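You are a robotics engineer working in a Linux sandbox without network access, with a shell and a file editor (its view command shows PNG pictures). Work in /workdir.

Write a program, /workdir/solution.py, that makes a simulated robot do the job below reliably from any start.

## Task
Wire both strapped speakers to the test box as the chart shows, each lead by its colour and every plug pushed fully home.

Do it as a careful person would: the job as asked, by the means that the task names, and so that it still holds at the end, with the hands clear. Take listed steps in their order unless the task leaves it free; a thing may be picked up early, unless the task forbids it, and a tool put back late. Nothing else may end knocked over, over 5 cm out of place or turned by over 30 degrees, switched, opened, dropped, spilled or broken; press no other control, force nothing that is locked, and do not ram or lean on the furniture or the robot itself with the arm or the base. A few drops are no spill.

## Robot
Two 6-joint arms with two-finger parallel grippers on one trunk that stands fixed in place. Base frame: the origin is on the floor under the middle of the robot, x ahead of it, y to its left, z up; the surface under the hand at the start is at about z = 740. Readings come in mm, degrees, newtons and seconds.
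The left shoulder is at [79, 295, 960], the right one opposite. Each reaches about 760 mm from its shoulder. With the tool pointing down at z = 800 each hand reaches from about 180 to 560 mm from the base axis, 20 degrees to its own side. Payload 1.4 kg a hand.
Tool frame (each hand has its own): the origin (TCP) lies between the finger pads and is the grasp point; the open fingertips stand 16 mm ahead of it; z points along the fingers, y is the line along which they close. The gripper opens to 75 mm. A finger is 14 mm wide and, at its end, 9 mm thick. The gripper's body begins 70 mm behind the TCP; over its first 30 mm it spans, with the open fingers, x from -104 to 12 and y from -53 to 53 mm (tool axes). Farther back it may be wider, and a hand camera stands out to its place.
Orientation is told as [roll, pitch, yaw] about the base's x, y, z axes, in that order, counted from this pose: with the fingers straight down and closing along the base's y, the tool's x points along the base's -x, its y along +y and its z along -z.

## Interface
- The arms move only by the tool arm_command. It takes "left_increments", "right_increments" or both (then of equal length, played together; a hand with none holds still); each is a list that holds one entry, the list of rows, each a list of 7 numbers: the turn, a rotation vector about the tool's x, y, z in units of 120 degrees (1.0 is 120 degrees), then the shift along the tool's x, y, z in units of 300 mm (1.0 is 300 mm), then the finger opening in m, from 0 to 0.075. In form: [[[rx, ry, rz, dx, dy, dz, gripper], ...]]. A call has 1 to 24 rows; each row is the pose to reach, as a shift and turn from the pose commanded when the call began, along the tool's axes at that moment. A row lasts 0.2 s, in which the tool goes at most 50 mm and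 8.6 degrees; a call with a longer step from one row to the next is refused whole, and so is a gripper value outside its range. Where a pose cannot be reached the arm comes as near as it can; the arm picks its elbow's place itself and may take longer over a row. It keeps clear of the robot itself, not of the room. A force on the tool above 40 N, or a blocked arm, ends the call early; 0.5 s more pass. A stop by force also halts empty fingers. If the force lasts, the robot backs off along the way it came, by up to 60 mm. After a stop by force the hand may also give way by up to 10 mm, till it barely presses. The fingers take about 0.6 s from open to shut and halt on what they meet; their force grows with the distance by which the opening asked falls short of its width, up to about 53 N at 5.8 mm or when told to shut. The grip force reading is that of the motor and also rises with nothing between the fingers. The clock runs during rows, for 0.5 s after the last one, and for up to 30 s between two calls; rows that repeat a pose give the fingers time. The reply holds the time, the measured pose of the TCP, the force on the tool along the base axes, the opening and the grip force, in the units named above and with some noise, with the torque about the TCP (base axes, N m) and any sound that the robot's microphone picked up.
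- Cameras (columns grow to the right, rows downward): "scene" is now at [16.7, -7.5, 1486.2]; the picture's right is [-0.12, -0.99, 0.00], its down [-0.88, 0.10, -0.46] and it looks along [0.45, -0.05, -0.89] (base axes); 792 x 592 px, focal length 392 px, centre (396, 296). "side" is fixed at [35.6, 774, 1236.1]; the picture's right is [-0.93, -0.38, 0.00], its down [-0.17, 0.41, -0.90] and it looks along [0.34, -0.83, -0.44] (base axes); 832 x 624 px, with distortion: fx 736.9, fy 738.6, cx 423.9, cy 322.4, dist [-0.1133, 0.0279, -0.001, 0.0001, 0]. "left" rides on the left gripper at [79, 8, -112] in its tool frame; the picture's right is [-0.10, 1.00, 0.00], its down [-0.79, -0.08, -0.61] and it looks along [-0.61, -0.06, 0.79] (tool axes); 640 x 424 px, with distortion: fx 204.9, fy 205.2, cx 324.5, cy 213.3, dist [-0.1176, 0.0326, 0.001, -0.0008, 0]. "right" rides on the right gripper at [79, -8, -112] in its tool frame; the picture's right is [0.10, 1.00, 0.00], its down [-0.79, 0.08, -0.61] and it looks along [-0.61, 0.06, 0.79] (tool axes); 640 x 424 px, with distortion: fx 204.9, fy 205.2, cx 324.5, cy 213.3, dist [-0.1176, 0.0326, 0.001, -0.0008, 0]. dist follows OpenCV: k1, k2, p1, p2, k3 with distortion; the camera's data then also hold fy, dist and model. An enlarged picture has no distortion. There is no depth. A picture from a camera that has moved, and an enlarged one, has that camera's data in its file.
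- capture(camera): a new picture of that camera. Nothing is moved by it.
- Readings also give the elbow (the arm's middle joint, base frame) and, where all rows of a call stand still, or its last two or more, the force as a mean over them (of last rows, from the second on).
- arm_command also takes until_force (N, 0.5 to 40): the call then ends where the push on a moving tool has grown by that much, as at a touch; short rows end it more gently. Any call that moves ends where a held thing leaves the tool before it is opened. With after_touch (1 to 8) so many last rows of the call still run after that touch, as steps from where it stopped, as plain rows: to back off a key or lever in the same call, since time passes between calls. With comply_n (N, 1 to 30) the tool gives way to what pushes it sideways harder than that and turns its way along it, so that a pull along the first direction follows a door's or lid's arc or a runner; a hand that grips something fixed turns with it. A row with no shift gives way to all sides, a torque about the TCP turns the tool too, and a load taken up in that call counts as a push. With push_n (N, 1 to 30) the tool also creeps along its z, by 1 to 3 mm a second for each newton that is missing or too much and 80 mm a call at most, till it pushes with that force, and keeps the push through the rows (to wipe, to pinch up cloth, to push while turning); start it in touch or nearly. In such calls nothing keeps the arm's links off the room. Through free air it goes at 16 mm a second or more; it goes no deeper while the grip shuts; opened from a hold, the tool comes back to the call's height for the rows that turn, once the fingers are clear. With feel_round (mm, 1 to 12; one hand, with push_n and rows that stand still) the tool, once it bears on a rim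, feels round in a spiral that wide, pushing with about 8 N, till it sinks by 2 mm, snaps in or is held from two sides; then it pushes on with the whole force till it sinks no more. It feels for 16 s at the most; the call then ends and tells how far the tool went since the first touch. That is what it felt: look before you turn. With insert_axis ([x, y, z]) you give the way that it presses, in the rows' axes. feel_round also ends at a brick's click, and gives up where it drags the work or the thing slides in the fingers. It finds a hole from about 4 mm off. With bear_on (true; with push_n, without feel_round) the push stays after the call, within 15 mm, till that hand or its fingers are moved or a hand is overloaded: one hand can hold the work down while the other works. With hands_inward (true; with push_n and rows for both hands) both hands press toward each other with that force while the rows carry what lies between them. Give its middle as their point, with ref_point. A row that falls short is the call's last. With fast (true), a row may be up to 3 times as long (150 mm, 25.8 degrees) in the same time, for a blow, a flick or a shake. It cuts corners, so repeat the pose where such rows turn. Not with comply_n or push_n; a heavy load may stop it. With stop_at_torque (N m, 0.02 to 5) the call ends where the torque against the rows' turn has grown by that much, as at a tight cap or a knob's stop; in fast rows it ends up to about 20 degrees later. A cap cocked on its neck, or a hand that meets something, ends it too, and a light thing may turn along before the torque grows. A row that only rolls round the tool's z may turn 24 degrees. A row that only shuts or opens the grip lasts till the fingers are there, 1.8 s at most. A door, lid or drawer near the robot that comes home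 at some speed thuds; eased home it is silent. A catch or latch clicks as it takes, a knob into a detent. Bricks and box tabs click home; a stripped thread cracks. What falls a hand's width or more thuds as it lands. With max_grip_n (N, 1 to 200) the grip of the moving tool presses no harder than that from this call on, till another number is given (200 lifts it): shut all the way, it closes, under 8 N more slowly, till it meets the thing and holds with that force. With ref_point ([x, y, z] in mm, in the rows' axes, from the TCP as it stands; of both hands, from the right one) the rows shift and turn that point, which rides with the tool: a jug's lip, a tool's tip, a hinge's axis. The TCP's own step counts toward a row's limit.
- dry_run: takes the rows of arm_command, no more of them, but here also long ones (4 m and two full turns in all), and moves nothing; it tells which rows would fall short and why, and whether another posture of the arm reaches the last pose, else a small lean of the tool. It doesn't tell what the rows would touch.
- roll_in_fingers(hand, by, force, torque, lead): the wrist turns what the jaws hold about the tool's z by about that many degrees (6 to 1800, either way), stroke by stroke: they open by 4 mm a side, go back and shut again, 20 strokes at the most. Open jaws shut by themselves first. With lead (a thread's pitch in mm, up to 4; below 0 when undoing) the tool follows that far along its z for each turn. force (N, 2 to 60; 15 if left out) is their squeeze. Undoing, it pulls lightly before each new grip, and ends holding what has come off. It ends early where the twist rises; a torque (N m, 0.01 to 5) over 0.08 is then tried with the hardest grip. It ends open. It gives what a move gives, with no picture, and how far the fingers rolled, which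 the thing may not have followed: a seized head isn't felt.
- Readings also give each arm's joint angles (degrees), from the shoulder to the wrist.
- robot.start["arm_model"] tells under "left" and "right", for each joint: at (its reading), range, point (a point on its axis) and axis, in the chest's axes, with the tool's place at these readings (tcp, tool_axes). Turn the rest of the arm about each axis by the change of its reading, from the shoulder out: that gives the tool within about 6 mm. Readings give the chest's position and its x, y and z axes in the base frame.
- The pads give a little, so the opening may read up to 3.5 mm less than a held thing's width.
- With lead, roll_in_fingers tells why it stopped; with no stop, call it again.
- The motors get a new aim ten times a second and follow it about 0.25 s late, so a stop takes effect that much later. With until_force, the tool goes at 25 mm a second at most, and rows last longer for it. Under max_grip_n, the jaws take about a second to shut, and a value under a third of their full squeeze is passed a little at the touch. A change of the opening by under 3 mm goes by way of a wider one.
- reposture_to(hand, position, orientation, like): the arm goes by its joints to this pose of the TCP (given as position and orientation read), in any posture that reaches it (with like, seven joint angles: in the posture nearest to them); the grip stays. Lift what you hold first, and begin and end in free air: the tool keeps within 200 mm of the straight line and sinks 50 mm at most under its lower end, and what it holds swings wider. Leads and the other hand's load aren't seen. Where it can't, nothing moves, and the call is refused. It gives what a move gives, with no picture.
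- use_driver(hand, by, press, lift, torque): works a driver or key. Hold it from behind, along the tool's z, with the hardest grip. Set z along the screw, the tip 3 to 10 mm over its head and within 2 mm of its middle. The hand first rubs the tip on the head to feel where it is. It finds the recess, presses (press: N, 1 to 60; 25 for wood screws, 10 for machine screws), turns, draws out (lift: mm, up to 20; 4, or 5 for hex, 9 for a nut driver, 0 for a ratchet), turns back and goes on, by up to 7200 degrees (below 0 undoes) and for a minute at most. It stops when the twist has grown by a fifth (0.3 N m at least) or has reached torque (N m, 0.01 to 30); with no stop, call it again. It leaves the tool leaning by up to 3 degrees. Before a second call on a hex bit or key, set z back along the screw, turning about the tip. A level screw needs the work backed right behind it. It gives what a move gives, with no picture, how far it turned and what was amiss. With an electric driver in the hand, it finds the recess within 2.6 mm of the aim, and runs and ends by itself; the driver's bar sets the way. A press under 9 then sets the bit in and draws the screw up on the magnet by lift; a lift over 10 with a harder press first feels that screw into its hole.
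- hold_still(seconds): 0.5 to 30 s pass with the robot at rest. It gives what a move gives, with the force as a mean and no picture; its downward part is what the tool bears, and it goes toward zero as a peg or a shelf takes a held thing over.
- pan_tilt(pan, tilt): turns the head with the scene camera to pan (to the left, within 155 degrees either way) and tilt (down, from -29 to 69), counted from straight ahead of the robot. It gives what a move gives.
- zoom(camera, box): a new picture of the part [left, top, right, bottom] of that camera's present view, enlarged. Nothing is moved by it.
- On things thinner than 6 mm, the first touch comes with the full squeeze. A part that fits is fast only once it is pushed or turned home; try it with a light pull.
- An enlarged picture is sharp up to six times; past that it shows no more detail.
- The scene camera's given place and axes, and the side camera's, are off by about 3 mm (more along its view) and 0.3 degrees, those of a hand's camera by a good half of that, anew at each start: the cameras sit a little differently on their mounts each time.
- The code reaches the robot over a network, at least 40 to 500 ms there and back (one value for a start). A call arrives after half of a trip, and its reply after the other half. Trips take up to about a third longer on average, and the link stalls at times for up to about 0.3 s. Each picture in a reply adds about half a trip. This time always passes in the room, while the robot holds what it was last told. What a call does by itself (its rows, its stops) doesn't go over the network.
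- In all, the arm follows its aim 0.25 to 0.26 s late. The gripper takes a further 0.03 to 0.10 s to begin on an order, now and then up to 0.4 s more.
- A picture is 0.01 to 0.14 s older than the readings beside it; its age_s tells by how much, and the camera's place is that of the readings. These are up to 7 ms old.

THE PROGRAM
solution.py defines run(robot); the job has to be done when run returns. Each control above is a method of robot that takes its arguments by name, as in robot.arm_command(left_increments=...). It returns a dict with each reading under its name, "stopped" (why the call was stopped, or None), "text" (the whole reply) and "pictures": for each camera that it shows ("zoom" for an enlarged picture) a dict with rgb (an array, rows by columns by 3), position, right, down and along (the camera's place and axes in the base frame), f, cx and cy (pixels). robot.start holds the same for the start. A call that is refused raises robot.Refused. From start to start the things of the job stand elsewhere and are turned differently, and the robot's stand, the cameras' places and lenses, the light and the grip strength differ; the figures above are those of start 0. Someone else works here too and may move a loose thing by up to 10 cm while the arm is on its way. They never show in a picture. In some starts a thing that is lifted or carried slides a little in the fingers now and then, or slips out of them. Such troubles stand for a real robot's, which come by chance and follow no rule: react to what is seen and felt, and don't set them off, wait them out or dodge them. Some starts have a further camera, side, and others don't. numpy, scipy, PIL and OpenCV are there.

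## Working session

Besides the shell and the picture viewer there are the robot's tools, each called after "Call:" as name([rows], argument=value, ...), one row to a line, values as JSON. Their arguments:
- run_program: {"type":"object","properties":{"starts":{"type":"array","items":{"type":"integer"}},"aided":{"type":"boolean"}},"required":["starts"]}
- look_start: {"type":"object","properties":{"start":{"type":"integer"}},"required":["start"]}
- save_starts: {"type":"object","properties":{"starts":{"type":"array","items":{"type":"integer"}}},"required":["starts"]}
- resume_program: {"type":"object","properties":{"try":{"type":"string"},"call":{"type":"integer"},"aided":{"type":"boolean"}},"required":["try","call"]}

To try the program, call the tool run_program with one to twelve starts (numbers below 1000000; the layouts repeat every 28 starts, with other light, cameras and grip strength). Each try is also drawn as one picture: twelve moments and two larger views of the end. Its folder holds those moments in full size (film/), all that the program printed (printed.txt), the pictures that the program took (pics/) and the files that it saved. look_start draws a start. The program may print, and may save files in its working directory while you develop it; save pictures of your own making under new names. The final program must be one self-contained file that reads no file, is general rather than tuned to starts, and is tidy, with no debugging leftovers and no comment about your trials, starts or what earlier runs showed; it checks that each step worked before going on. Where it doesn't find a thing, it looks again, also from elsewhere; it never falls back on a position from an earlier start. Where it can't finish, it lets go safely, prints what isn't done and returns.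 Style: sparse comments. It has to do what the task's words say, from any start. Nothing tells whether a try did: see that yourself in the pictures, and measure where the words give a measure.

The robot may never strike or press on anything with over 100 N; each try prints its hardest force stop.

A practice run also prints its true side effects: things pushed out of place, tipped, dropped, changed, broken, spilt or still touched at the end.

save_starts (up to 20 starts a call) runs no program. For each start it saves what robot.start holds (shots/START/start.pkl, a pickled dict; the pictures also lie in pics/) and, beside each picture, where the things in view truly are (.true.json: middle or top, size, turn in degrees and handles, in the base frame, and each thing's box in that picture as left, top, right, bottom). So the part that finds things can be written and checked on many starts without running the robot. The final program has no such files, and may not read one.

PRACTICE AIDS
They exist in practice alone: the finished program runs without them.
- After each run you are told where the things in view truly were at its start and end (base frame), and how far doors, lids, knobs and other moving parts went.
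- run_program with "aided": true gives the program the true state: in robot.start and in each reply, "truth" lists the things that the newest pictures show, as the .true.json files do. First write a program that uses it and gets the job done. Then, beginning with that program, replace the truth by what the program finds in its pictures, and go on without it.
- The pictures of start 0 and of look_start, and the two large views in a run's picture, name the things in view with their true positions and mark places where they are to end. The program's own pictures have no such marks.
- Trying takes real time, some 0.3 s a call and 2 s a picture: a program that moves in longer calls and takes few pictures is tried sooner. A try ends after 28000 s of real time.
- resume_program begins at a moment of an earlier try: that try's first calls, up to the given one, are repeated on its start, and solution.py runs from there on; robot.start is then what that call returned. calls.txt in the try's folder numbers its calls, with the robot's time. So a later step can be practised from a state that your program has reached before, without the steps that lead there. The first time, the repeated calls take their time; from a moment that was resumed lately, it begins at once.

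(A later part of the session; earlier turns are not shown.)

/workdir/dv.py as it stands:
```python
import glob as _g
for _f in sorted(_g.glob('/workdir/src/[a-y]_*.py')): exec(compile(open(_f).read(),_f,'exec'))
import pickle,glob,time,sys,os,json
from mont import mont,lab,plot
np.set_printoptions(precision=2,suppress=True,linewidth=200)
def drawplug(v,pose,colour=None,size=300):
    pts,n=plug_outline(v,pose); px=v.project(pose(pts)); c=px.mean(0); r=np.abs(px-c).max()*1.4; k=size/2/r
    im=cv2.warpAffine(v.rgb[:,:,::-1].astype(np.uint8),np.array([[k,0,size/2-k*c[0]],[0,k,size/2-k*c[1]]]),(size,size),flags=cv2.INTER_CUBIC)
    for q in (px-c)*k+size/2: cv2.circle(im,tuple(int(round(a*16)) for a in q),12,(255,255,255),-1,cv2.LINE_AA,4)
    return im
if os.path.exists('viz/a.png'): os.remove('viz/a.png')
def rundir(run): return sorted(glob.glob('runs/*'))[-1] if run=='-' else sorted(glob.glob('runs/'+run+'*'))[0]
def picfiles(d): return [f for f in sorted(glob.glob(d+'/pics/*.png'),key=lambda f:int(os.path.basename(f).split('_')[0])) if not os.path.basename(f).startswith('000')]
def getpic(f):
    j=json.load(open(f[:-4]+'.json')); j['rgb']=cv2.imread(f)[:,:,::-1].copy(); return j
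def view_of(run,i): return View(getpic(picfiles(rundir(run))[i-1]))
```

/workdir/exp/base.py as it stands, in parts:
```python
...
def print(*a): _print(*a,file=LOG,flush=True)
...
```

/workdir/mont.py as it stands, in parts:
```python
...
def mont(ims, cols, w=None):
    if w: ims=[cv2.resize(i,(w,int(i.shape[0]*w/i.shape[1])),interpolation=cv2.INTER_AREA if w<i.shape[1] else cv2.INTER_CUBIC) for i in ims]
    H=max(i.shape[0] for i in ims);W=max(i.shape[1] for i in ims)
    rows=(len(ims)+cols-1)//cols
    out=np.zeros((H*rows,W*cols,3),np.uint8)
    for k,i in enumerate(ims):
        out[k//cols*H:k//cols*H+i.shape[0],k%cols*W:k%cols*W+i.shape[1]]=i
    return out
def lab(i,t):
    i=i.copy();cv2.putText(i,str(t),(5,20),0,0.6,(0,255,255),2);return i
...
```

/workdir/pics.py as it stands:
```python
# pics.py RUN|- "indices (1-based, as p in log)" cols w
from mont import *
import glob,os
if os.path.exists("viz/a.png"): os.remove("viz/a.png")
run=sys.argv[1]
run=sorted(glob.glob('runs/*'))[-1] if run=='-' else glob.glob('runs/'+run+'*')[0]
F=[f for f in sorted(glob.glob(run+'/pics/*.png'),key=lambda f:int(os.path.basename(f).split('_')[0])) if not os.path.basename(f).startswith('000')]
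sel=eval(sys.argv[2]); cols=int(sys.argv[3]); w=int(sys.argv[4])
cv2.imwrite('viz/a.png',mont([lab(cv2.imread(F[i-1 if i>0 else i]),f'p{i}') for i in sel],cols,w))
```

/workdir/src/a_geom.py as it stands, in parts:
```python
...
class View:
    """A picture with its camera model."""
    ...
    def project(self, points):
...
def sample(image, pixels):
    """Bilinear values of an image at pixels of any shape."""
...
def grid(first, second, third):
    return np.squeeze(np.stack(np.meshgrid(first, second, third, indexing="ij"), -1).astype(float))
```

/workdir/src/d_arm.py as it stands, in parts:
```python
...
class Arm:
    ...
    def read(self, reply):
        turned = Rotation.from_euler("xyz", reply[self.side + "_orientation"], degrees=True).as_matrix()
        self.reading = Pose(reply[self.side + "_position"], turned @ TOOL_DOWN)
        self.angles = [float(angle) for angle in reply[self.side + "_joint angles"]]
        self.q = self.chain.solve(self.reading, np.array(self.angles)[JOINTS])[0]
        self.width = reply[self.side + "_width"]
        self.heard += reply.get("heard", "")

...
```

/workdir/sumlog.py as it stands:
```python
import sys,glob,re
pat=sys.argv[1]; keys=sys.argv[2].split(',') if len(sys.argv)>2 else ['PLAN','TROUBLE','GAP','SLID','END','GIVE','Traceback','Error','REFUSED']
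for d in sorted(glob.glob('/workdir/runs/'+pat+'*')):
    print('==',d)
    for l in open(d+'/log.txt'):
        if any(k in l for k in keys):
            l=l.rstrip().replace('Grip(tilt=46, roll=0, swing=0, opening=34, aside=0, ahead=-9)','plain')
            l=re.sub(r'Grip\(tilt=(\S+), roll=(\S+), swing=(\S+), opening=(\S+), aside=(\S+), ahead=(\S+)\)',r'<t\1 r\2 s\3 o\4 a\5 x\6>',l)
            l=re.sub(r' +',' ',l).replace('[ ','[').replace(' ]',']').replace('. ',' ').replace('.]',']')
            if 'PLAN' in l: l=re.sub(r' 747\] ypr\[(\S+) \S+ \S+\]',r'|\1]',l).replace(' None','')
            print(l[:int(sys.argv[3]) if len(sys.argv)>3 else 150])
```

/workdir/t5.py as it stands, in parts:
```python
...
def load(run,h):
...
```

```bash
cd /workdir && ls runs | tail -8; ls runs/018_start26 runs/018_start26/film; python sumlog.py 018 PLAN,TROUBLE,SURVEY,END 170
```

```text
014_start0
014_start7
015_start0
016_start0
017_start3
018_start0
018_start26
018_start4
runs/018_start26:
calls.txt
film
film.png
log.txt
pics
printed.txt
rec.pkl
solution.py

runs/018_start26/film:
00_0s.png
01_34s.png
02_57s.png
03_93s.png
04_137s.png
05_198s.png
06_247s.png
07_341s.png
08_485s.png
09_637s.png
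10_706s.png
11_821s.png
== /workdir/runs/018_start0
[48 p16] SURVEY seated [] home [] r(290,-2|-113) r(247,14|-107) y(392,-11|97) y(436,-6|97) g(291,-97|89) g(247,-96|89) b(425,96|-50) b(384,73|-50)
[49 p16] PLAN blue [425.2 96.4|-50.4] left plain 2
[85 p26] SURVEY seated [2] home [2] r(290,-2|-112) r(247,14|-107) y(392,-11|97) y(436,-6|97) g(291,-97|89) g(247,-96|89) b(377,73|-52)
[88 p26] PLAN yellow [435.8 -6.2|97] right <t23 r0 s0 o34 a0 x-2> [339.8 -5|0]
[110 p33] SURVEY seated [2] home [2] r(290,-2|-112) r(247,14|-107) y(340,-8|30) y(392,-2|54) g(247,-96|89) g(291,-97|89) b(377,73|-52)
[111 p33] PLAN yellow [339.9 -8.4|30.3] right plain 7
[147 p44] SURVEY seated [2, 7] home [2, 7] r(291,-2|-112) r(247,14|-107) y(392,-2|54) g(291,-97|89) g(247,-96|89) b(377,73|-52)
[148 p44] PLAN yellow [391.7 -2.1|54] right plain 9
[186 p56] SURVEY seated [2, 7, 9] home [2, 7, 9] r(290,-2|-112) r(247,14|-107) g(289,-98|80) g(247,-96|89) b(377,73|-51)
[189 p56] PLAN blue [377.3 72.9|-51.4] left plain [369.8 25|0]
[207 p61] SURVEY seated [2, 7, 9] home [2, 7, 9] r(290,-2|-113) r(245,13|-99) g(289,-99|80) g(247,-96|89) b(377,21|-24)
[209 p61] PLAN blue [377.4 21.4|-24.1] right plain 8
[253 p73] SURVEY seated [2, 7, 8, 9] home [2, 7, 8, 9] r(268,-43|-112) r(292,-13|-124) g(289,-98|80) g(247,-96|89)
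[254 p73] PLAN green [289.3 -98.5|80.5] right plain 4
[292 p83] SURVEY seated [2, 4, 7, 8, 9] home [2, 4, 7, 8, 9] r(272,-46|-108) r(295,-15|-125) g(244,-91|64)
[295 p83] PLAN green [243.8 -91.3|63.5] right <t23 r0 s0 o34 a0 x-2> [339.8 -20|-20]
[303 p85] TROUBLE the right arm was stopped: stopped in row 2 (right hand): the force on the tool passed its limit at 40 N (the readings are from after the stop); the com
[309 p87] SURVEY seated [2, 4, 7, 8, 9] home [2, 4, 7, 8, 9] r(272,-46|-108) r(295,-15|-125) g(244,-91|64)
[312 p87] PLAN green [243.8 -91.2|63.5] right <t23 r0 s0 o34 a0 x-9> [339.8 -20|-20]
[326 p92] TROUBLE the fingers shut to 17.0 mm, not on the green plug
[332 p94] SURVEY seated [2, 4, 7, 8, 9] home [2, 4, 7, 8, 9] r(272,-46|-108) r(295,-15|-125) g(243,-90|63)
[335 p94] PLAN red [295.2 -14.9|-124.6] left <t46 r0 s0 o34 a0 x7> [339.8 -20|-20]
[358 p101] SURVEY seated [2, 4, 7, 8, 9] home [2, 4, 7, 8, 9] r(384,-53|-40) r(356,-17|-23) g(242,-90|63)
[359 p101] PLAN red [356.2 -16.6|-22.5] left plain 5
[373 p106] TROUBLE the fingers shut to 2.8 mm, not on the red plug
[379 p108] SURVEY seated [2, 4, 7, 8, 9] home [2, 4, 7, 8, 9] r(385,-51|-68) r(397,-21|-24) g(241,-90|62)
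[382 p108] PLAN red [384.6 -50.9|-67.5] left <t46 r0 s0 o25 a0 x7> [369.8 55|0]
[386 p110] TROUBLE the red plug isn't where it was
[392 p112] SURVEY seated [2, 4, 7, 8, 9] home [2, 4, 7, 8, 9] r(385,-51|-68) r(397,-21|-24) g(241,-90|62)
[396 p112] PLAN green [241.3 -89.6|61.9] right <t0 r0 s0 o34 a0 x-2> [309.8 -110|-60]
[408 p117] TROUBLE the fingers shut to 19.0 mm, not on the green plug
[414 p119] SURVEY seated [2, 4, 7, 8, 9] home [2, 4, 7, 8, 9] r(385,-50|-67) r(397,-21|-23) g(239,-88|63)
[417 p119] PLAN green [239.2 -88|62.7] right <t23 r0 s0 o25 a0 x-2> [309.8 -110|-60]
[431 p124] TROUBLE the fingers shut to 19.4 mm, not on the green plug
[437 p126] SURVEY seated [2, 4, 7, 8, 9] home [2, 4, 7, 8, 9] r(384,-51|-67) r(396,-21|-24) g(238,-87|64)
[440 p126] PLAN green [237.9 -86.9|64] right <t23 r0 s0 o34 a0 x-2> [309.8 -110|-60]
[453 p131] TROUBLE the fingers shut to 23.8 mm, not on the green plug
[459 p133] SURVEY seated [2, 4, 7, 8, 9] home [2, 4, 7, 8, 9] r(384,-51|-67) r(396,-21|-24) g(236,-86|64)
[462 p133] PLAN green [236.3 -85.9|64.1] right <t23 r0 s0 o34 a0 x-9> [309.8 -110|-60]
[475 p138] TROUBLE the fingers shut to 26.0 mm, not on the green plug
[481 p140] SURVEY seated [2, 4, 7, 8, 9] home [2, 4, 7, 8, 9] r(384,-51|-67) r(396,-21|-24) g(236,-85|64)
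[484 p140] PLAN red [384.1 -50.9|-66.6] left <t46 r9 s0 o25 a0 x-2> [369.8 55|0]
[488 p142] TROUBLE the red plug isn't where it was
[494 p144] SURVEY seated [2, 4, 7, 8, 9] home [2, 4, 7, 8, 9] r(384,-51|-67) r(396,-21|-24) g(236,-85|64)
[498 p144] PLAN green [235.6 -85.2|64.3] right <t0 r0 s0 o34 a0 x-2> [309.8 -110|-60]
[520 p151] SURVEY seated [2, 4, 7, 8, 9] home [2, 4, 7, 8, 9] r(384,-51|-67) r(396,-21|-24) g(319,-72|-18)
[523 p151] PLAN green [319.3 -72.5|-18.2] left <t46 r0 s0 o34 a0 x7> [369.8 55|0]
[526 p152] TROUBLE the left arm was stopped: out of reach
[532 p154] SURVEY seated [2, 4, 7, 8, 9] home [2, 4, 7, 8, 9] r(384,-51|-67) r(396,-21|-24) g(319,-72|-18)
[535 p154] PLAN green [319.3 -72.4|-18.3] left <t23 r0 s0 o34 a0 x7> [369.8 55|0]
[550 p158] TROUBLE the left arm was stopped: stopped in row 12 (left hand): the arm was blocked; the commanded pose is now the measured one
[563 p160] SURVEY seated [2, 4, 7, 8, 9] home [2, 4, 7, 8, 9] r(401,-38|-79) r(423,-33|-53) g(374,59|16)
[566 p160] PLAN green [373.6 59.3|15.9] left <t46 r0 s0 o34 a0 x7> [369.8 190|0]
[588 p167] SURVEY seated [2, 4, 7, 8, 9] home [2, 4, 7, 8, 9] r(423,-33|-53) r(411,-23|152) g(370,183|47)
[590 p167] PLAN green [369.7 183.2|46.8] left plain 0
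[625 p177] SURVEY seated [0, 2, 4, 7, 8, 9] home [0, 2, 4, 7, 8, 9] r(407,-33|-84)
[626 p177] PLAN red [406.7 -32.9|-84.2] left <t46 r0 s0 o25 a0 x-9> 5
[630 p179] TROUBLE the red plug isn't where it was
[636 p181] SURVEY seated [0, 2, 4, 7, 8, 9] home [0, 2, 4, 7, 8, 9]
[646 p185] SURVEY seated [0, 2, 4, 7, 8, 9] home [0, 2, 4, 7, 8, 9]
[646 p185] END real 1478 cpu 113 sim 922.9
== /workdir/runs/018_start26
[48 p16] SURVEY seated [] home [] r(303,63|-95) r(346,58|-95) y(460,77|73) y(503,66|73) g(350,-112|90) g(321,-114|107) b(487,218|-63) b(448,199|-63)
[49 p16] PLAN yellow [502.6 66|73.3] right plain 7
[88 p27] SURVEY seated [7] home [7] r(303,63|-95) r(346,58|-95) y(460,76|74) g(350,-112|89) g(321,-114|107) b(487,218|-63) b(448,199|-63)
[89 p27] PLAN blue [487.1 218.1|-62.5] left plain 2
[126 p38] SURVEY seated [2, 7] home [2, 7] r(303,63|-95) r(346,58|-95) y(460,76|74) g(350,-112|89) g(321,-114|107) b(447,197|-54)
[127 p38] PLAN yellow [459.9 76.2|73.8] right plain 9
[151 p48] TROUBLE the yellow plug has shifted in the fingers
[164 p50] SURVEY seated [2, 7] home [2, 7] r(303,63|-95) r(346,58|-95) y(446,-270|-33) g(338,-115|94) g(321,-115|104) b(447,197|-54)
[165 p50] PLAN yellow [445.8 -269.7|-32.6] right plain 9
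[205 p62] SURVEY seated [2, 7] home [2, 7] r(303,63|-95) r(346,58|-95) g(338,-115|94) g(320,-115|105) b(447,197|-54)
[206 p62] PLAN red [346.3 58.3|-95.1] left plain 5
[243 p72] SURVEY seated [2, 5, 7] home [2, 5, 7] r(301,60|-83) g(338,-115|94) g(321,-115|104) b(447,196|-50)
[244 p72] PLAN red [301.1 60.1|-83.3] left plain 1
[280 p82] SURVEY seated [1, 2, 5, 7] home [1, 2, 5, 7] g(338,-115|94) g(320,-115|104)
[283 p82] PLAN green [337.8 -114.8|93.8] right <t46 r0 s0 o50 a9 x-9> [353.1 -65|0]
[295 p86] TROUBLE the fingers shut to 25.9 mm, not on the green plug
[301 p88] SURVEY seated [1, 2, 5, 7] home [1, 2, 5, 7] g(333,-115|96)
[302 p88] PLAN green [332.8 -115.3|95.9] right plain 4
[314 p92] TROUBLE the fingers shut to 26.0 mm, not on the green plug
[320 p94] SURVEY seated [1, 2, 5, 7] home [1, 2, 5, 7] g(320,-117|102)
[321 p94] PLAN green [319.8 -117.4|102.1] right plain 4
[333 p98] TROUBLE the fingers shut to 26.1 mm, not on the green plug
[339 p100] SURVEY seated [1, 2, 5, 7] home [1, 2, 5, 7] g(308,-120|108)
[340 p100] PLAN green [308.1 -119.6|107.7] right plain 4
[354 p105] TROUBLE the fingers shut to 0.0 mm, not on the green plug
[360 p107] SURVEY seated [1, 2, 5, 7] home [1, 2, 5, 7] g(306,-120|109) g(287,-126|117)
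[363 p107] PLAN green [305.6 -119.8|109.3] right <t46 r0 s0 o50 a9 x7> [353.1 -125|0]
[376 p111] TROUBLE the fingers shut to 26.0 mm, not on the green plug
[382 p113] SURVEY seated [1, 2, 5, 7] home [1, 2, 5, 7] g(301,-121|113)
[383 p113] PLAN green [301.1 -121.3|112.6] right plain 4
[398 p118] TROUBLE the fingers shut to 26.4 mm, not on the green plug
[404 p120] SURVEY seated [1, 2, 5, 7] home [1, 2, 5, 7] g(288,-127|118)
[405 p120] PLAN green [287.7 -127.1|117.9] right plain 4
[420 p125] TROUBLE the fingers shut to 0.3 mm, not on the green plug
[427 p127] SURVEY seated [1, 2, 5, 7] home [1, 2, 5, 7] g(286,-127|120) g(271,-134|122)
[430 p127] PLAN green [285.5 -127.1|119.6] right <t46 r0 s0 o50 a9 x7> [353.1 -125|0]
[443 p131] TROUBLE the fingers shut to 26.2 mm, not on the green plug
[450 p133] SURVEY seated [1, 2, 5, 7] home [1, 2, 5, 7] g(280,-130|120)
[451 p133] PLAN green [280.5 -130|119.8] right plain 4
[454 p134] TROUBLE the green plug isn't where it was
[461 p136] SURVEY seated [1, 2, 5, 7] home [1, 2, 5, 7] g(281,-130|120)
[464 p136] PLAN green [280.5 -130.1|119.7] right <t46 r0 s0 o34 a0 x7> [353.1 -125|0]
[467 p137] TROUBLE the green plug isn't where it was
[474 p139] SURVEY seated [1, 2, 5, 7] home [1, 2, 5, 7] g(280,-130|120)
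[477 p139] PLAN green [280.5 -130.1|119.7] right <t23 r0 s0 o34 a0 x7> [353.1 -125|0]
[490 p143] TROUBLE the fingers shut to 26.3 mm, not on the green plug
[497 p145] SURVEY seated [1, 2, 5, 7] home [1, 2, 5, 7] g(299,-112|104) g(255,-132|122)
[498 p145] PLAN green [298.7 -112.4|104.3] right plain 4
[539 p156] SURVEY seated [1, 2, 5, 7] home [1, 2, 5, 7] g(509,90|19)
[540 p156] PLAN green [508.5 90.1|19.3] left plain 4
[581 p167] SURVEY seated [1, 2, 4, 5, 7] home [1, 2, 4, 5, 7]
[591 p171] SURVEY seated [1, 2, 4, 5, 7] home [1, 2, 4, 5, 7]
[591 p171] END real 1248 cpu 103 sim 821.2
== /workdir/runs/018_start4
[48 p16] SURVEY seated [] home [] r(320,81|-124) r(359,63|-119) y(443,26|65) y(484,9|66) g(436,-140|97) g(480,-135|98) b(475,143|-94) b(510,136|-98)
[49 p16] PLAN yellow [484 8.8|65.6] right plain 7
[89 p28] SURVEY seated [7] home [7] r(320,81|-124) r(359,63|-118) y(443,26|66) g(480,-135|98) g(436,-140|97) b(475,144|-94) b(510,136|-98)
[92 p28] PLAN green [480.1 -135.1|97.7] right <t23 r0 s0 o34 a0 x-9> [434 -80|-20]
[110 p33] SURVEY seated [7] home [7] r(320,81|-124) r(359,63|-118) y(443,26|66) g(414,-89|69) g(433,-133|63) b(475,144|-94) b(510,136|-98)
[111 p33] PLAN blue [475.4 143.6|-94.4] left plain 2
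[149 p44] SURVEY seated [2, 7] home [2, 7] r(320,81|-124) r(359,63|-118) y(443,26|66) g(414,-89|69) g(433,-133|63) b(510,136|-97)
[152 p44] PLAN blue [510.5 135.6|-97.4] left <t0 r9 s0 o34 a0 x7> [419 85|0]
[174 p51] SURVEY seated [2, 7] home [2, 7] r(320,81|-124) r(359,63|-119) y(443,26|66) g(414,-89|69) g(433,-133|63) b(422,84|-25)
[176 p51] PLAN blue [421.7 84|-24.6] right plain 8
[215 p61] SURVEY seated [2, 7, 8] home [2, 7, 8] r(320,81|-124) r(359,63|-119) y(443,26|66) g(414,-89|68) g(433,-133|63)
[216 p61] PLAN yellow [443.5 25.8|65.5] right plain 9
[255 p73] SURVEY seated [2, 7, 8, 9] home [2, 7, 8, 9] r(320,81|-124) r(359,63|-119) g(414,-89|71) g(433,-133|60)
[256 p73] PLAN red [358.9 63|-118.8] left plain 5
[294 p83] SURVEY seated [2, 5, 7, 8, 9] home [2, 5, 7, 8, 9] r(317,79|-112) g(414,-89|71) g(433,-133|60)
[295 p83] PLAN red [316.9 78.8|-112.1] left plain 1
[337 p95] SURVEY seated [1, 2, 5, 7, 8, 9] home [1, 2, 5, 7, 8, 9] g(414,-89|71) g(433,-133|60)
[338 p95] PLAN green [433.4 -132.8|59.7] right <t46 r0 s0 o25 a0 x-9> 4
[342 p97] TROUBLE the green plug isn't where it was
[348 p99] SURVEY seated [1, 2, 5, 7, 8, 9] home [1, 2, 5, 7, 8, 9] g(414,-89|71) g(433,-133|60)
[351 p99] PLAN green [414.4 -88.6|70.9] right <t46 r0 s0 o25 a0 x7> [359 -125|0]
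[368 p104] SURVEY seated [1, 2, 5, 7, 8, 9] home [1, 2, 5, 7, 8, 9] g(361,-120|25)
[370 p104] PLAN green [361.2 -120.2|24.6] right plain 4
[413 p116] SURVEY seated [1, 2, 4, 5, 7, 8, 9] home [1, 2, 5, 7, 8, 9] g(451,-110|-63)
[440 p124] SURVEY seated [1, 2, 4, 5, 7, 8, 9] home [1, 2, 4, 5, 7, 8, 9]
[450 p128] SURVEY seated [1, 2, 4, 5, 7, 8, 9] home [1, 2, 4, 5, 7, 8, 9]
[450 p128] END real 1067 cpu 76 sim 586.3
```

View /workdir/start0/pics/000_scene.png

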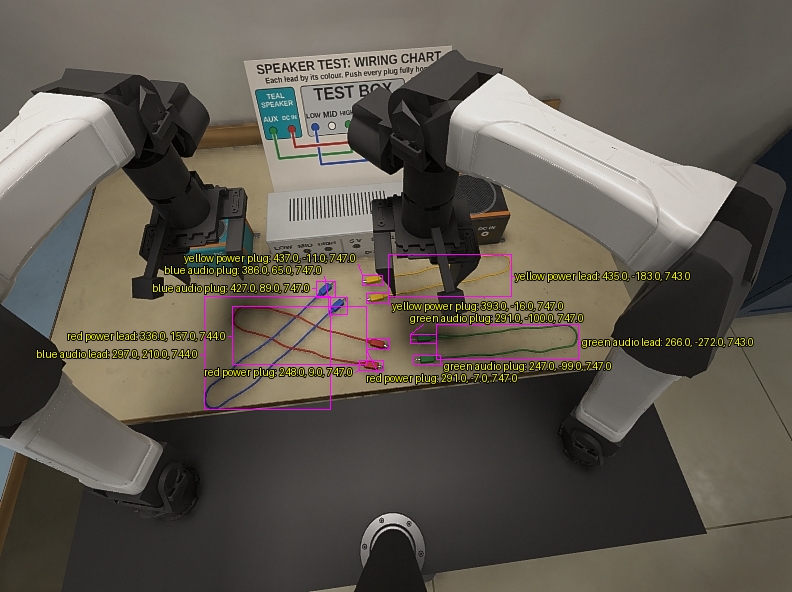

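```bash
cd /workdir && python pics.py 018_start26 "[15,16,38,43,44,45,46,47,48,50,62,82]" 3 620; sed -n '/^\[127 p38\] PLAN/,/^\[165 p50\] PLAN/p' runs/018_start26/log.txt | grep -v learn | cut -c1-210
```

```text
[127 p38] PLAN yellow [459.9  76.2 747. ] ypr[73.8 -0.  -0. ] right Grip(tilt=46, roll=0, swing=0, opening=34, aside=0, ahead=-9) 9 None
[128 p38]   mv r [454.8  59.5 857.1] ypr[73.8 45.6 -0.1] lag [ 0.08  0.44  0.84 -0.98 -0.63 -0.23] F [-0.4, 0.2, 2.5] w 33.7   
[129 p39] plug [1.  3.1 0. ] ypr[1.3 0.2 0.1] 0.99 [np.float32(0.9)]
[130 p39]   mv r [451.2  62.4 788.9] ypr[74.7 46.1  0.3] lag [-0.    0.86  0.65 -0.86 -0.68 -0.8 ] F [0.6, 0.3, 3.7] w 33.7   
[131 p40] plug [0.6 0.3 0.9] ypr[-0.2 -0.4  0.5] 0.99 [np.float32(0.93), np.float32(0.53)]
[132 p40]   mv r [451.8  61.7 771.4] ypr[74.8 45.8  0.2] lag [-0.24  0.59  0.79 -0.98 -0.22 -0.75] F [0.5, -0.4, 2.9] w 33.7   
[133 p40]   mv r [452.7  60.1 771.6] ypr[75.  46.1 -0.1] lag [-0.08 -0.52  0.34 -0.42  0.05 -0.45] F [5.1, 3.8, -2.8] w 33.7   
[134 p40]   mv r [451.1  62.1 771.7] ypr[75.2 46.1 -0.1] lag [ 0.08 -0.65 -0.85  0.98  0.4   0.12] F [-1.8, -1.0, -0.7] w 33.7   
[135 p40]   mv r [453.4  62.1 761.1] ypr[75.  46.1 -0.2] lag [-0.2   0.9  -0.71 -0.64  0.3   0.26] F [-1.5, -0.2, 2.5] w 33.7   
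[136 p41] plug low [-0.6 -0.5 -2.8] ypr[-0.6 -0.2  0.2] 0.91
[137 p41]   mv r [455.2  63.4 760.5] ypr[74.5 46.5 -0.2] lag [-0.22  0.91  0.07 -0.36  0.53  0.24] F [-1.2, -2.3, 2.5] w 33.7   
[138 p42] plug low [-2.2  0.8 -2.3] ypr[-0.1 -0.2  0.1] 0.91
[139 p42]   mv r [453.8  61.7 756.8] ypr[74.1 46.   0.1] lag [-0.21  0.67  0.45  0.61  0.56  0.07] F [-5.8, -4.0, 3.4] w 33.7   
[140 p43] plug low [-1.2 -0.2  1.2] ypr[-0.3 -0.3 -0.3] 0.91
[141 p43]   mv r [454.   61.6 757.1] ypr[74.  46.1  0.2] lag [-0.16  0.7   0.42  0.69  0.66  0.02] F [-1.0, -1.0, 2.5] w 12.7   
[142 p43]   mv r [453.2  59.5 814. ] ypr[73.4 45.3  0.8] lag [-0.08 -1.61 -0.44  0.84  0.5   0.06] F [-0.2, -0.7, -3.6] w 12.7   
[143 p43]   mv r [ 462.5 -264.   796.6] ypr[ 0.5 45.9 -0.3] lag [-0.12  0.81  0.17 -0.5   0.44  0.54] F [1.4, 0.8, 4.9] w 12.7   
[144 p44] sockets [8, 3, 4, 5]
[145 p44]   mv r [ 467.4 -263.4  784.1] ypr[-0.  45.4  0. ] lag [ 0.09  0.63 -0.57 -0.76  0.33  0.32] F [-2.1, 0.1, 3.7] w 12.7   
[146 p45] sockets [9, 4, 3, 8]
[147 p46] disc (array([-0.  ,  0.58,  0.41]), np.float64(8.06269538776864))
[148 p46]   mv r [ 485.6 -261.9  797.5] ypr[ 0.  46.2  0.1] lag [-0.19 -0.14 -0.36  0.57 -0.42 -0.45] F [-4.1, 0.5, -1.1] w 12.7   
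[149 p46]   mv r [ 491.2 -261.7  797.6] ypr[ 0.  46.1  0.1] lag [-0.29  0.8  -0.72  0.79 -0.52 -0.65] F [-4.9, -0.1, 1.1] w 12.7   
[150 p47] sockets [8, 4, 5]
[151 p48] held [-1.3  1.9  1.2] ypr[-0.4  0.9 -0. ] 0.62
[151 p48] SLID [ 1.8  2.4 -2.5] ypr[  0.2 -14.2  -0.2] 0.71
[151 p48] TROUBLE the yellow plug has shifted in the fingers
[152 p48]   mv r [ 491.1 -261.8  797.4] ypr[ 0.  46.1 -0.1] lag [-0.08  0.04  0.09 -0.14 -0.15 -0.05] F [0.0, 1.0, -0.2] w 12.7  relax 
[153 p48]   mv r [ 456.5 -261.   793.6] ypr[ 0.2 45.3 -0.1] lag [ 0.1  -1.19  0.63 -0.79  0.42  0.27] F [4.5, -0.6, -2.1] w 12.7   
[156 p48]   mv r [ 409.2 -259.5  773.5] ypr[ 0.2 45.4 -0.3] lag [-0.02  0.99  0.63 -1.43  0.18  0.19] F [1.7, -1.1, 5.4] w 12.7   
[157 p48]   mv r [ 410.2 -260.6  757.4] ypr[-0.  45.9 -0.1] lag [-0.16  0.8   0.28 -1.09 -0.42 -0.26] F [-2.6, 1.4, 7.9] w 12.7   
[158 p48]   mv r [ 410.4 -260.3  757.3] ypr[ 0.1 46.  -0.2] lag [-0.26  0.71  0.27 -0.9  -0.53 -0.24] F [-0.5, -1.5, 4.4] w 27.4   
[159 p48]   mv r [ 411.5 -261.4  839.3] ypr[-0.1 46.1  0.2] lag [ 0.09 -0.38 -0.56  0.45 -0.18  0.02] F [0.8, 1.9, -6.2] w 27.4   
[160 p48]   mv r [ 411.5 -261.4  839.4] ypr[-0.2 46.1  0.3] lag [ 0.12 -0.36 -0.56  0.43 -0.14 -0.03] F [1.8, 1.5, -3.5] w 29.6   
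[161 p48]   mv r [ 412.2 -260.9  861.7] ypr[-0.2 46.3  0.3] lag [ 0.03 -0.41 -0.4   0.27 -0.22 -0.06] F [1.7, 1.5, -4.8] w 29.6   
[162 p48]   mv r [ 259.  -451.3 1017.7] ypr[-0.1  0.2  0.2] lag [ 0.32  0.71 -1.03  0.93  0.66  0.08] F [-4.4, 4.0, -4.3] w 29.6   
[164 p50] SURVEY seated [2, 7] home [2, 7] r(303,63|-95) r(346,58|-95) y(446,-270|-33) g(338,-115|94) g(321,-115|104) b(447,197|-54)
[165 p50]   way 0.28 Grip(tilt=46, roll=0, swing=0, opening=34, aside=0, ahead=-9) right
[165 p50] PLAN yellow [ 445.8 -269.7  747. ] ypr[-32.6  -0.    0. ] right Grip(tilt=46, roll=0, swing=0, opening=34, aside=0, ahead=-9) 9 None
```

View /workdir/viz/a.png

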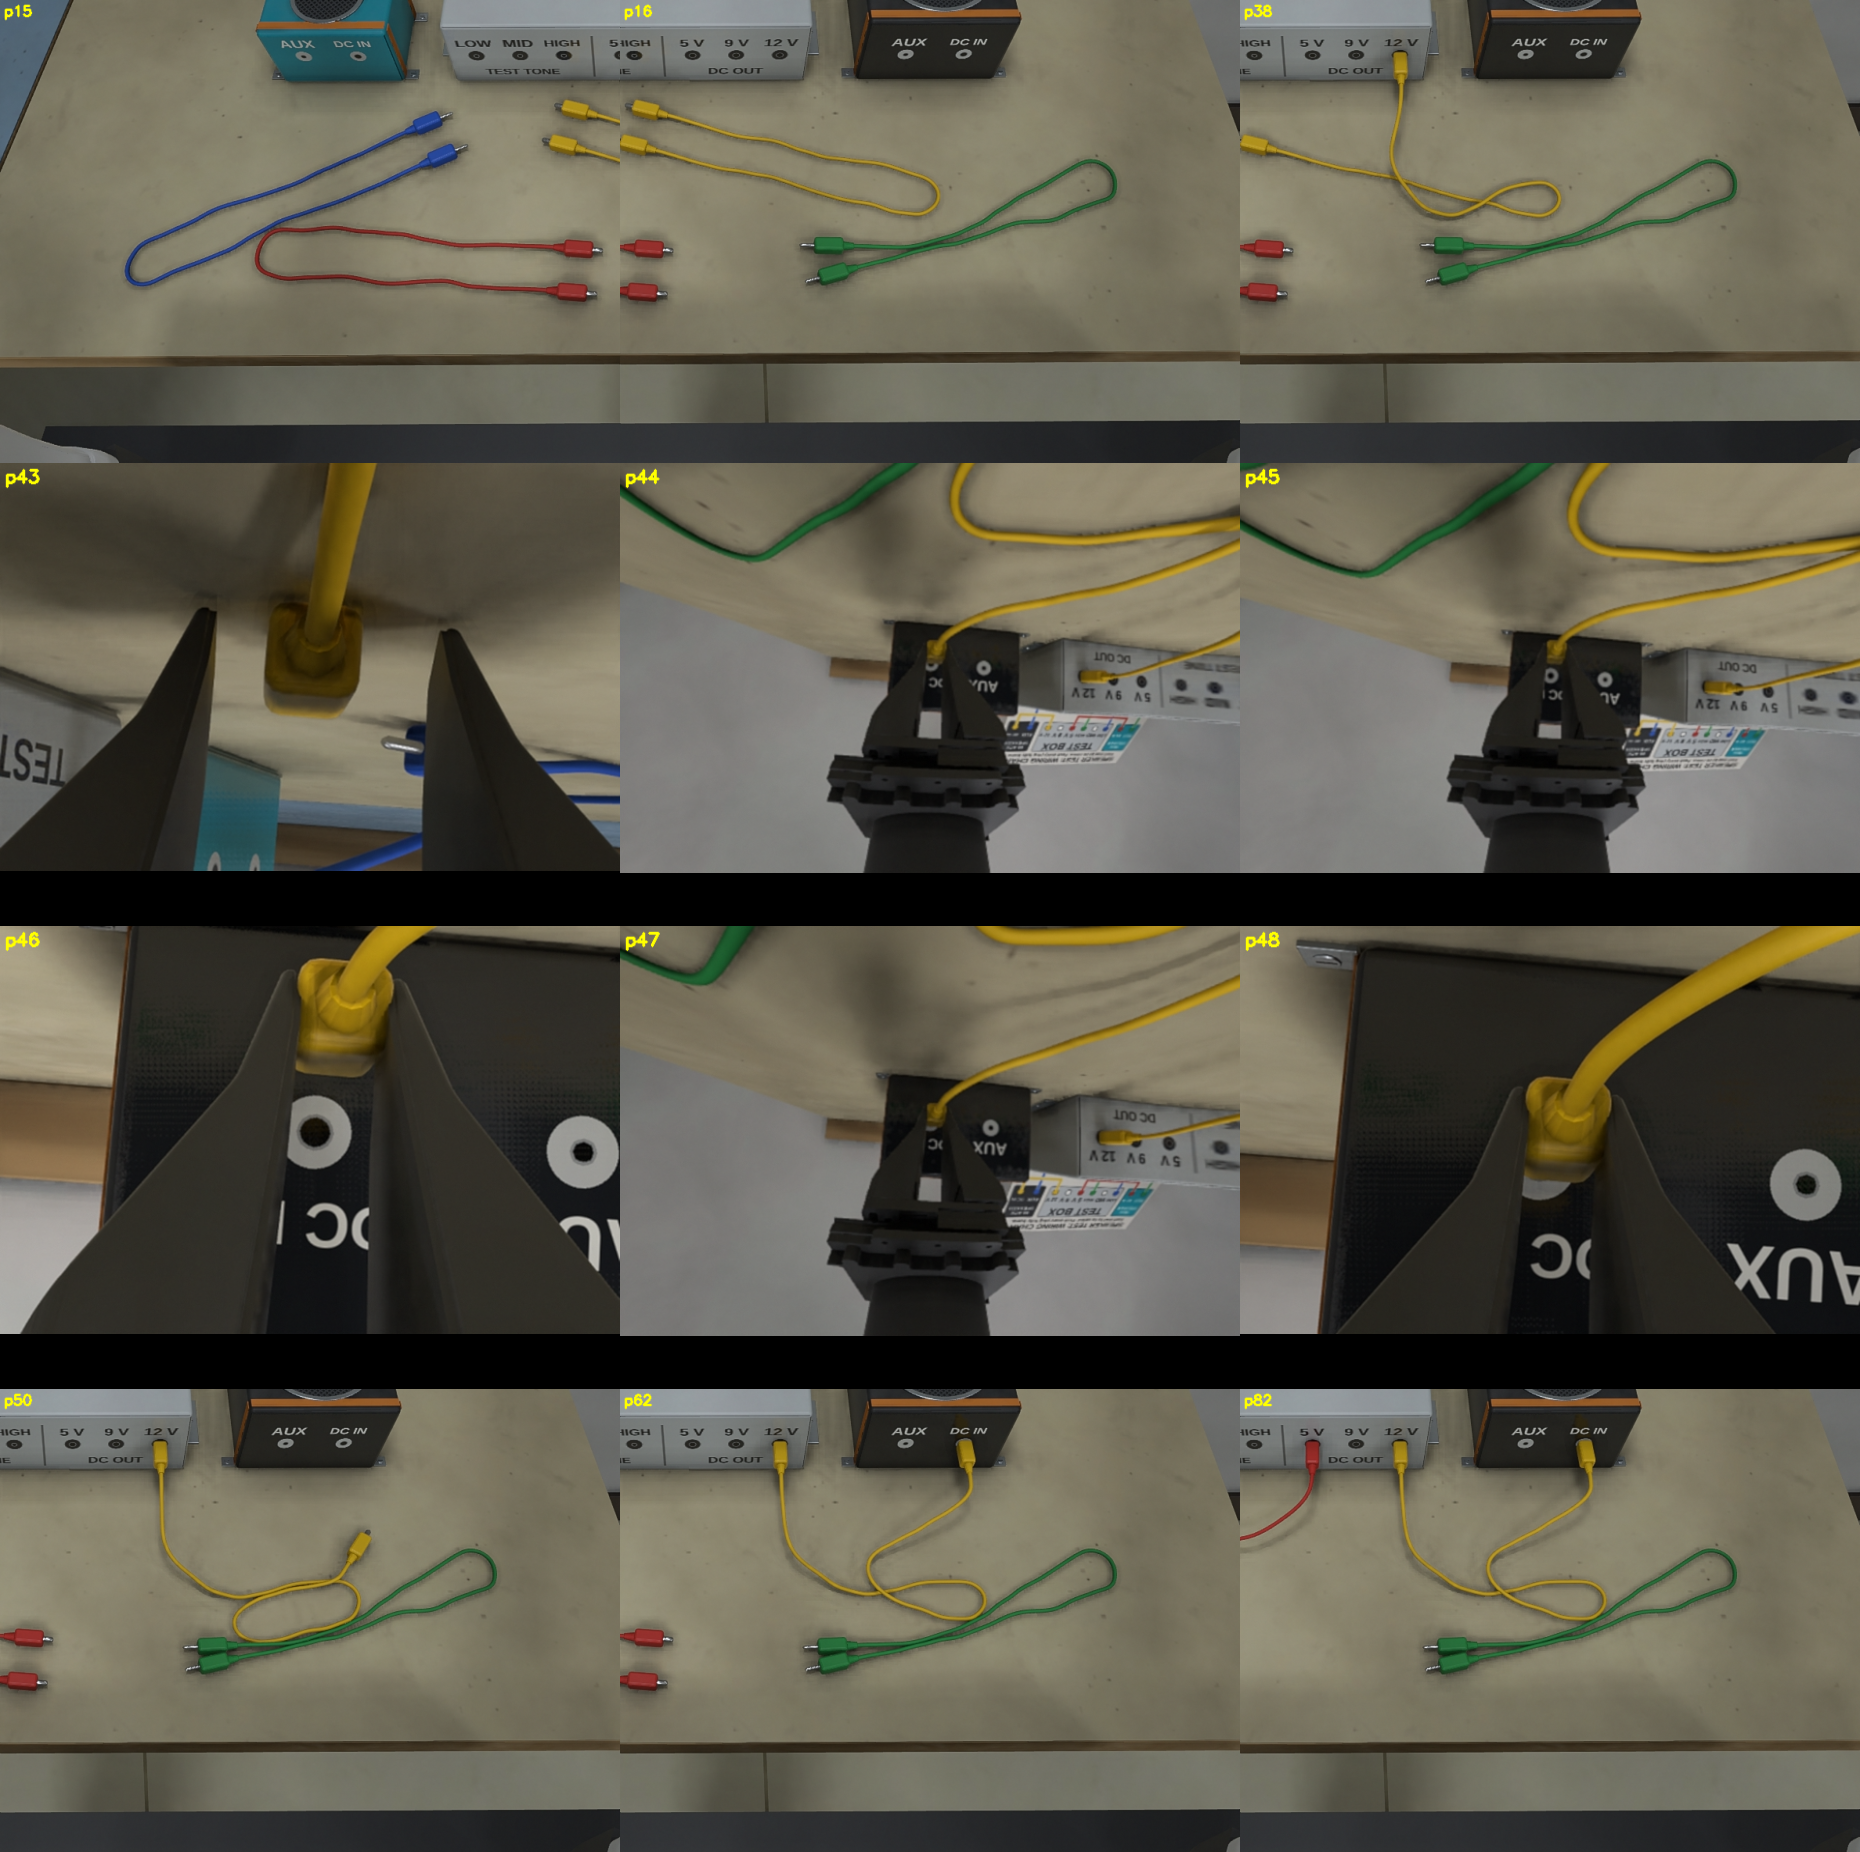

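```bash
cd /workdir && cat t15.py | head -60; python - <<'E'
import pickle
L=pickle.load(open('layouts.pkl','rb'))
print(type(L), L[0] if not isinstance(L,dict) else list(L.items())[0])
E
python -c "import mujoco" ; cat mont.py; ls shots | tr '\n' ' '
```

```text
exec(open('dv.py').read())
def note(*a): pass
def pstr(P): return '(%.0f,%.0f|%.0f)'%(*P.p[:2],heading(P.R[:,0]))
L=pickle.load(open('layouts.pkl','rb'))
class Fake:
    def __init__(s,n): s.start=pickle.load(open(f'shots/{n}/start.pkl','rb'))
    def dry_run(s,**k): return {'text':''}
B={1:(455,46),13:(455,43),17:(455,44),19:(495,-101),21:(545,46),23:(551,101),26:(544,48),3:(445,43),4:(549,45),5:(553,-60),7:(452,-51),8:(504,-59),0:(500,50)}
for n in [int(a) for a in sys.argv[1:]] or B:
    t0=time.time()
    J=Wiring(Fake(n)); J.bench=Bench(Pose([*B[n],787.5]),np.array([298,242,120,75,30,-30,-75,-120,-250,-310.]))
    J.chart={0: 'green', 1: 'red', 2: 'blue', 4: 'green', 5: 'red', 7: 'yellow', 8: 'blue', 9: 'yellow'}
    J.served={i:J.servers(i) for i in J.chart}
    J.loose={c:[Pose([p[0],p[1],747],frame(h)) for cc,p,h in L[n] if cc==c] for c in COLOURS}; J.seated=set()
    out=[]
    for k in range(20):
        J.ground=Ground(J.bench,J.seated,sum(J.loose.values(),[]),[])
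        p=J.choose()
        if not p: break
        g=p.grip; gs='' if g==Grip() else '<t%d r%d s%d o%d a%d x%d>'%(g.tilt,g.roll,g.swing,g.opening,g.aside,g.ahead)
        out.append('%s%s %s%s>%s'%(p.colour[0],pstr(p.plug),p.arm.side[0].upper(),gs,p.socket if p.spot is None else pstr(p.spot)))
        J.loose[p.colour]=[x for x in J.loose[p.colour] if x is not p.plug]
        if p.spot: J.loose[p.colour].append(p.spot); J.relayed=p
        else: J.seated.add(p.socket)
    print(n,B[n],'%.0fs'%(time.time()-t0),{i:''.join(a.side[0] for a in v) for i,v in J.served.items()},'LEFT' if len(J.seated)<8 else 'ok','\n   ','; '.join(out),flush=True)
<class 'dict'> (0, [('red', array([248.,   9., 747.]), -106.69924423399362), ('red', array([291.,  -7., 747.]), -111.80140948635182), ('yellow', array([393., -16., 747.]), 97.76516601842533), ('yellow', array([437., -11., 747.]), 97.76516601842533), ('green', array([247., -99., 747.]), 90.0), ('green', array([ 291., -100.,  747.]), 90.0), ('blue', array([386.,  65., 747.]), -48.366460663429805), ('blue', array([427.,  89., 747.]), -48.366460663429805)])
import sys, cv2, numpy as np, pickle
def mont(ims, cols, w=None):
    if w: ims=[cv2.resize(i,(w,int(i.shape[0]*w/i.shape[1])),interpolation=cv2.INTER_AREA if w<i.shape[1] else cv2.INTER_CUBIC) for i in ims]
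    H=max(i.shape[0] for i in ims);W=max(i.shape[1] for i in ims)
    rows=(len(ims)+cols-1)//cols
    out=np.zeros((H*rows,W*cols,3),np.uint8)
    for k,i in enumerate(ims):
        out[k//cols*H:k//cols*H+i.shape[0],k%cols*W:k%cols*W+i.shape[1]]=i
    return out
def lab(i,t):
    i=i.copy();cv2.putText(i,str(t),(5,20),0,0.6,(0,255,255),2);return i
def plot(series,title='',size=(330,300),xl=None,yl=None,line=False):
    W,H=size; im=np.full((H,W,3),255,np.uint8); X=np.concatenate([s[0] for s in series]); Y=np.concatenate([s[1] for s in series])
    xl=xl or (X.min()-1e-6,X.max()+1e-6); yl=yl or (Y.min()-1e-6,Y.max()+1e-6)
    f=lambda x,y:(int(10+(x-xl[0])/(xl[1]-xl[0])*(W-20)),int(H-10-(y-yl[0])/(yl[1]-yl[0])*(H-40)))
    cv2.line(im,f(xl[0],0),f(xl[1],0),(180,)*3); cv2.line(im,f(0,yl[0]),f(0,yl[1]),(180,)*3); cv2.rectangle(im,f(xl[0],yl[0]),f(xl[1],yl[1]),(200,)*3)
    for (x,y),c in zip(series,[(200,0,0),(0,0,220),(0,150,0),(0,150,200),(160,0,160),(0,0,0)]*9):
        P=[f(a,b) for a,b in zip(x,y)]
        for p in P: cv2.circle(im,p,2,c,-1)
        if line: cv2.polylines(im,[np.array(P)],False,c)
    cv2.putText(im,'%s x%.2g..%.2g y%.2g..%.2g'%(title,*xl,*yl),(5,18),0,0.42,(0,0,0)); return im
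0 1 10 11 12 13 14 15 16 17 18 19 2 20 21 22 23 24 25 26 27 28 29 3 30 31 4 5 56 57 6 7 8 9 
```

```bash
cd /workdir && python - <<'E'
exec(open('dv.py').read())
ims=[]
for n in range(28):
    s=pickle.load(open(f'shots/{n}/start.pkl','rb')); v=View(s['pictures']['scene'])
    pl=grid(np.arange(620,120,-2.5),np.arange(520,-520,-2.5),742.)
    im=sample(v.rgb,v.project(pl))[:,:,::-1].astype(np.uint8)
    L=pickle.load(open('layouts.pkl','rb'))
    for c,p,h in L[n]:
        a=((520-p[1])/2.5,(620-p[0])/2.5); d=np.array([-np.sin(np.radians(h)),-np.cos(np.radians(h))])
        col={'red':(0,0,255),'yellow':(0,255,255),'green':(0,255,0),'blue':(255,80,0)}[c]
        im=np.ascontiguousarray(im); cv2.arrowedLine(im,tuple(int(x) for x in a-d*40),tuple(int(x) for x in a+d*10),col,2,tipLength=0.15)
    ims.append(lab(im,n))
cv2.imwrite('viz/a.png',mont(ims,4))
E
```

```text
AttributeError: 'NoneType' object has no attribute 'radians'

The above exception was the direct cause of the following exception:

Traceback (most recent call last):
  File "<stdin>", line 9, in <module>
TypeError: loop of ufunc does not support argument 0 of type NoneType which has no callable radians method
```

View /workdir/viz/a.png

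```text
The path /workdir/viz/a.png does not exist. Please provide a valid path.
```

```bash
cd /workdir && python - <<'E'
exec(open('dv.py').read())
ims=[]
L=pickle.load(open('layouts.pkl','rb'))
for n in range(28):
    s=pickle.load(open(f'shots/{n}/start.pkl','rb')); v=View(s['pictures']['scene'])
    pl=grid(np.arange(620,120,-2.5),np.arange(520,-520,-2.5),742.)
    im=sample(v.rgb,v.project(pl))[:,:,::-1].astype(np.uint8)
    for c,p,h in L[n]:
        if h is None: continue
        a=np.array(((520-p[1])/2.5,(620-p[0])/2.5)); d=np.array([-np.sin(np.radians(h)),-np.cos(np.radians(h))])
        col={'red':(0,0,255),'yellow':(0,255,255),'green':(0,255,0),'blue':(255,80,0)}[c]
        im=np.ascontiguousarray(im); cv2.arrowedLine(im,tuple(int(x) for x in a-d*40),tuple(int(x) for x in a+d*10),col,2,tipLength=0.15)
    ims.append(lab(im,n))
cv2.imwrite('viz/a.png',mont(ims,4))
E
```

```text
(no output)
```

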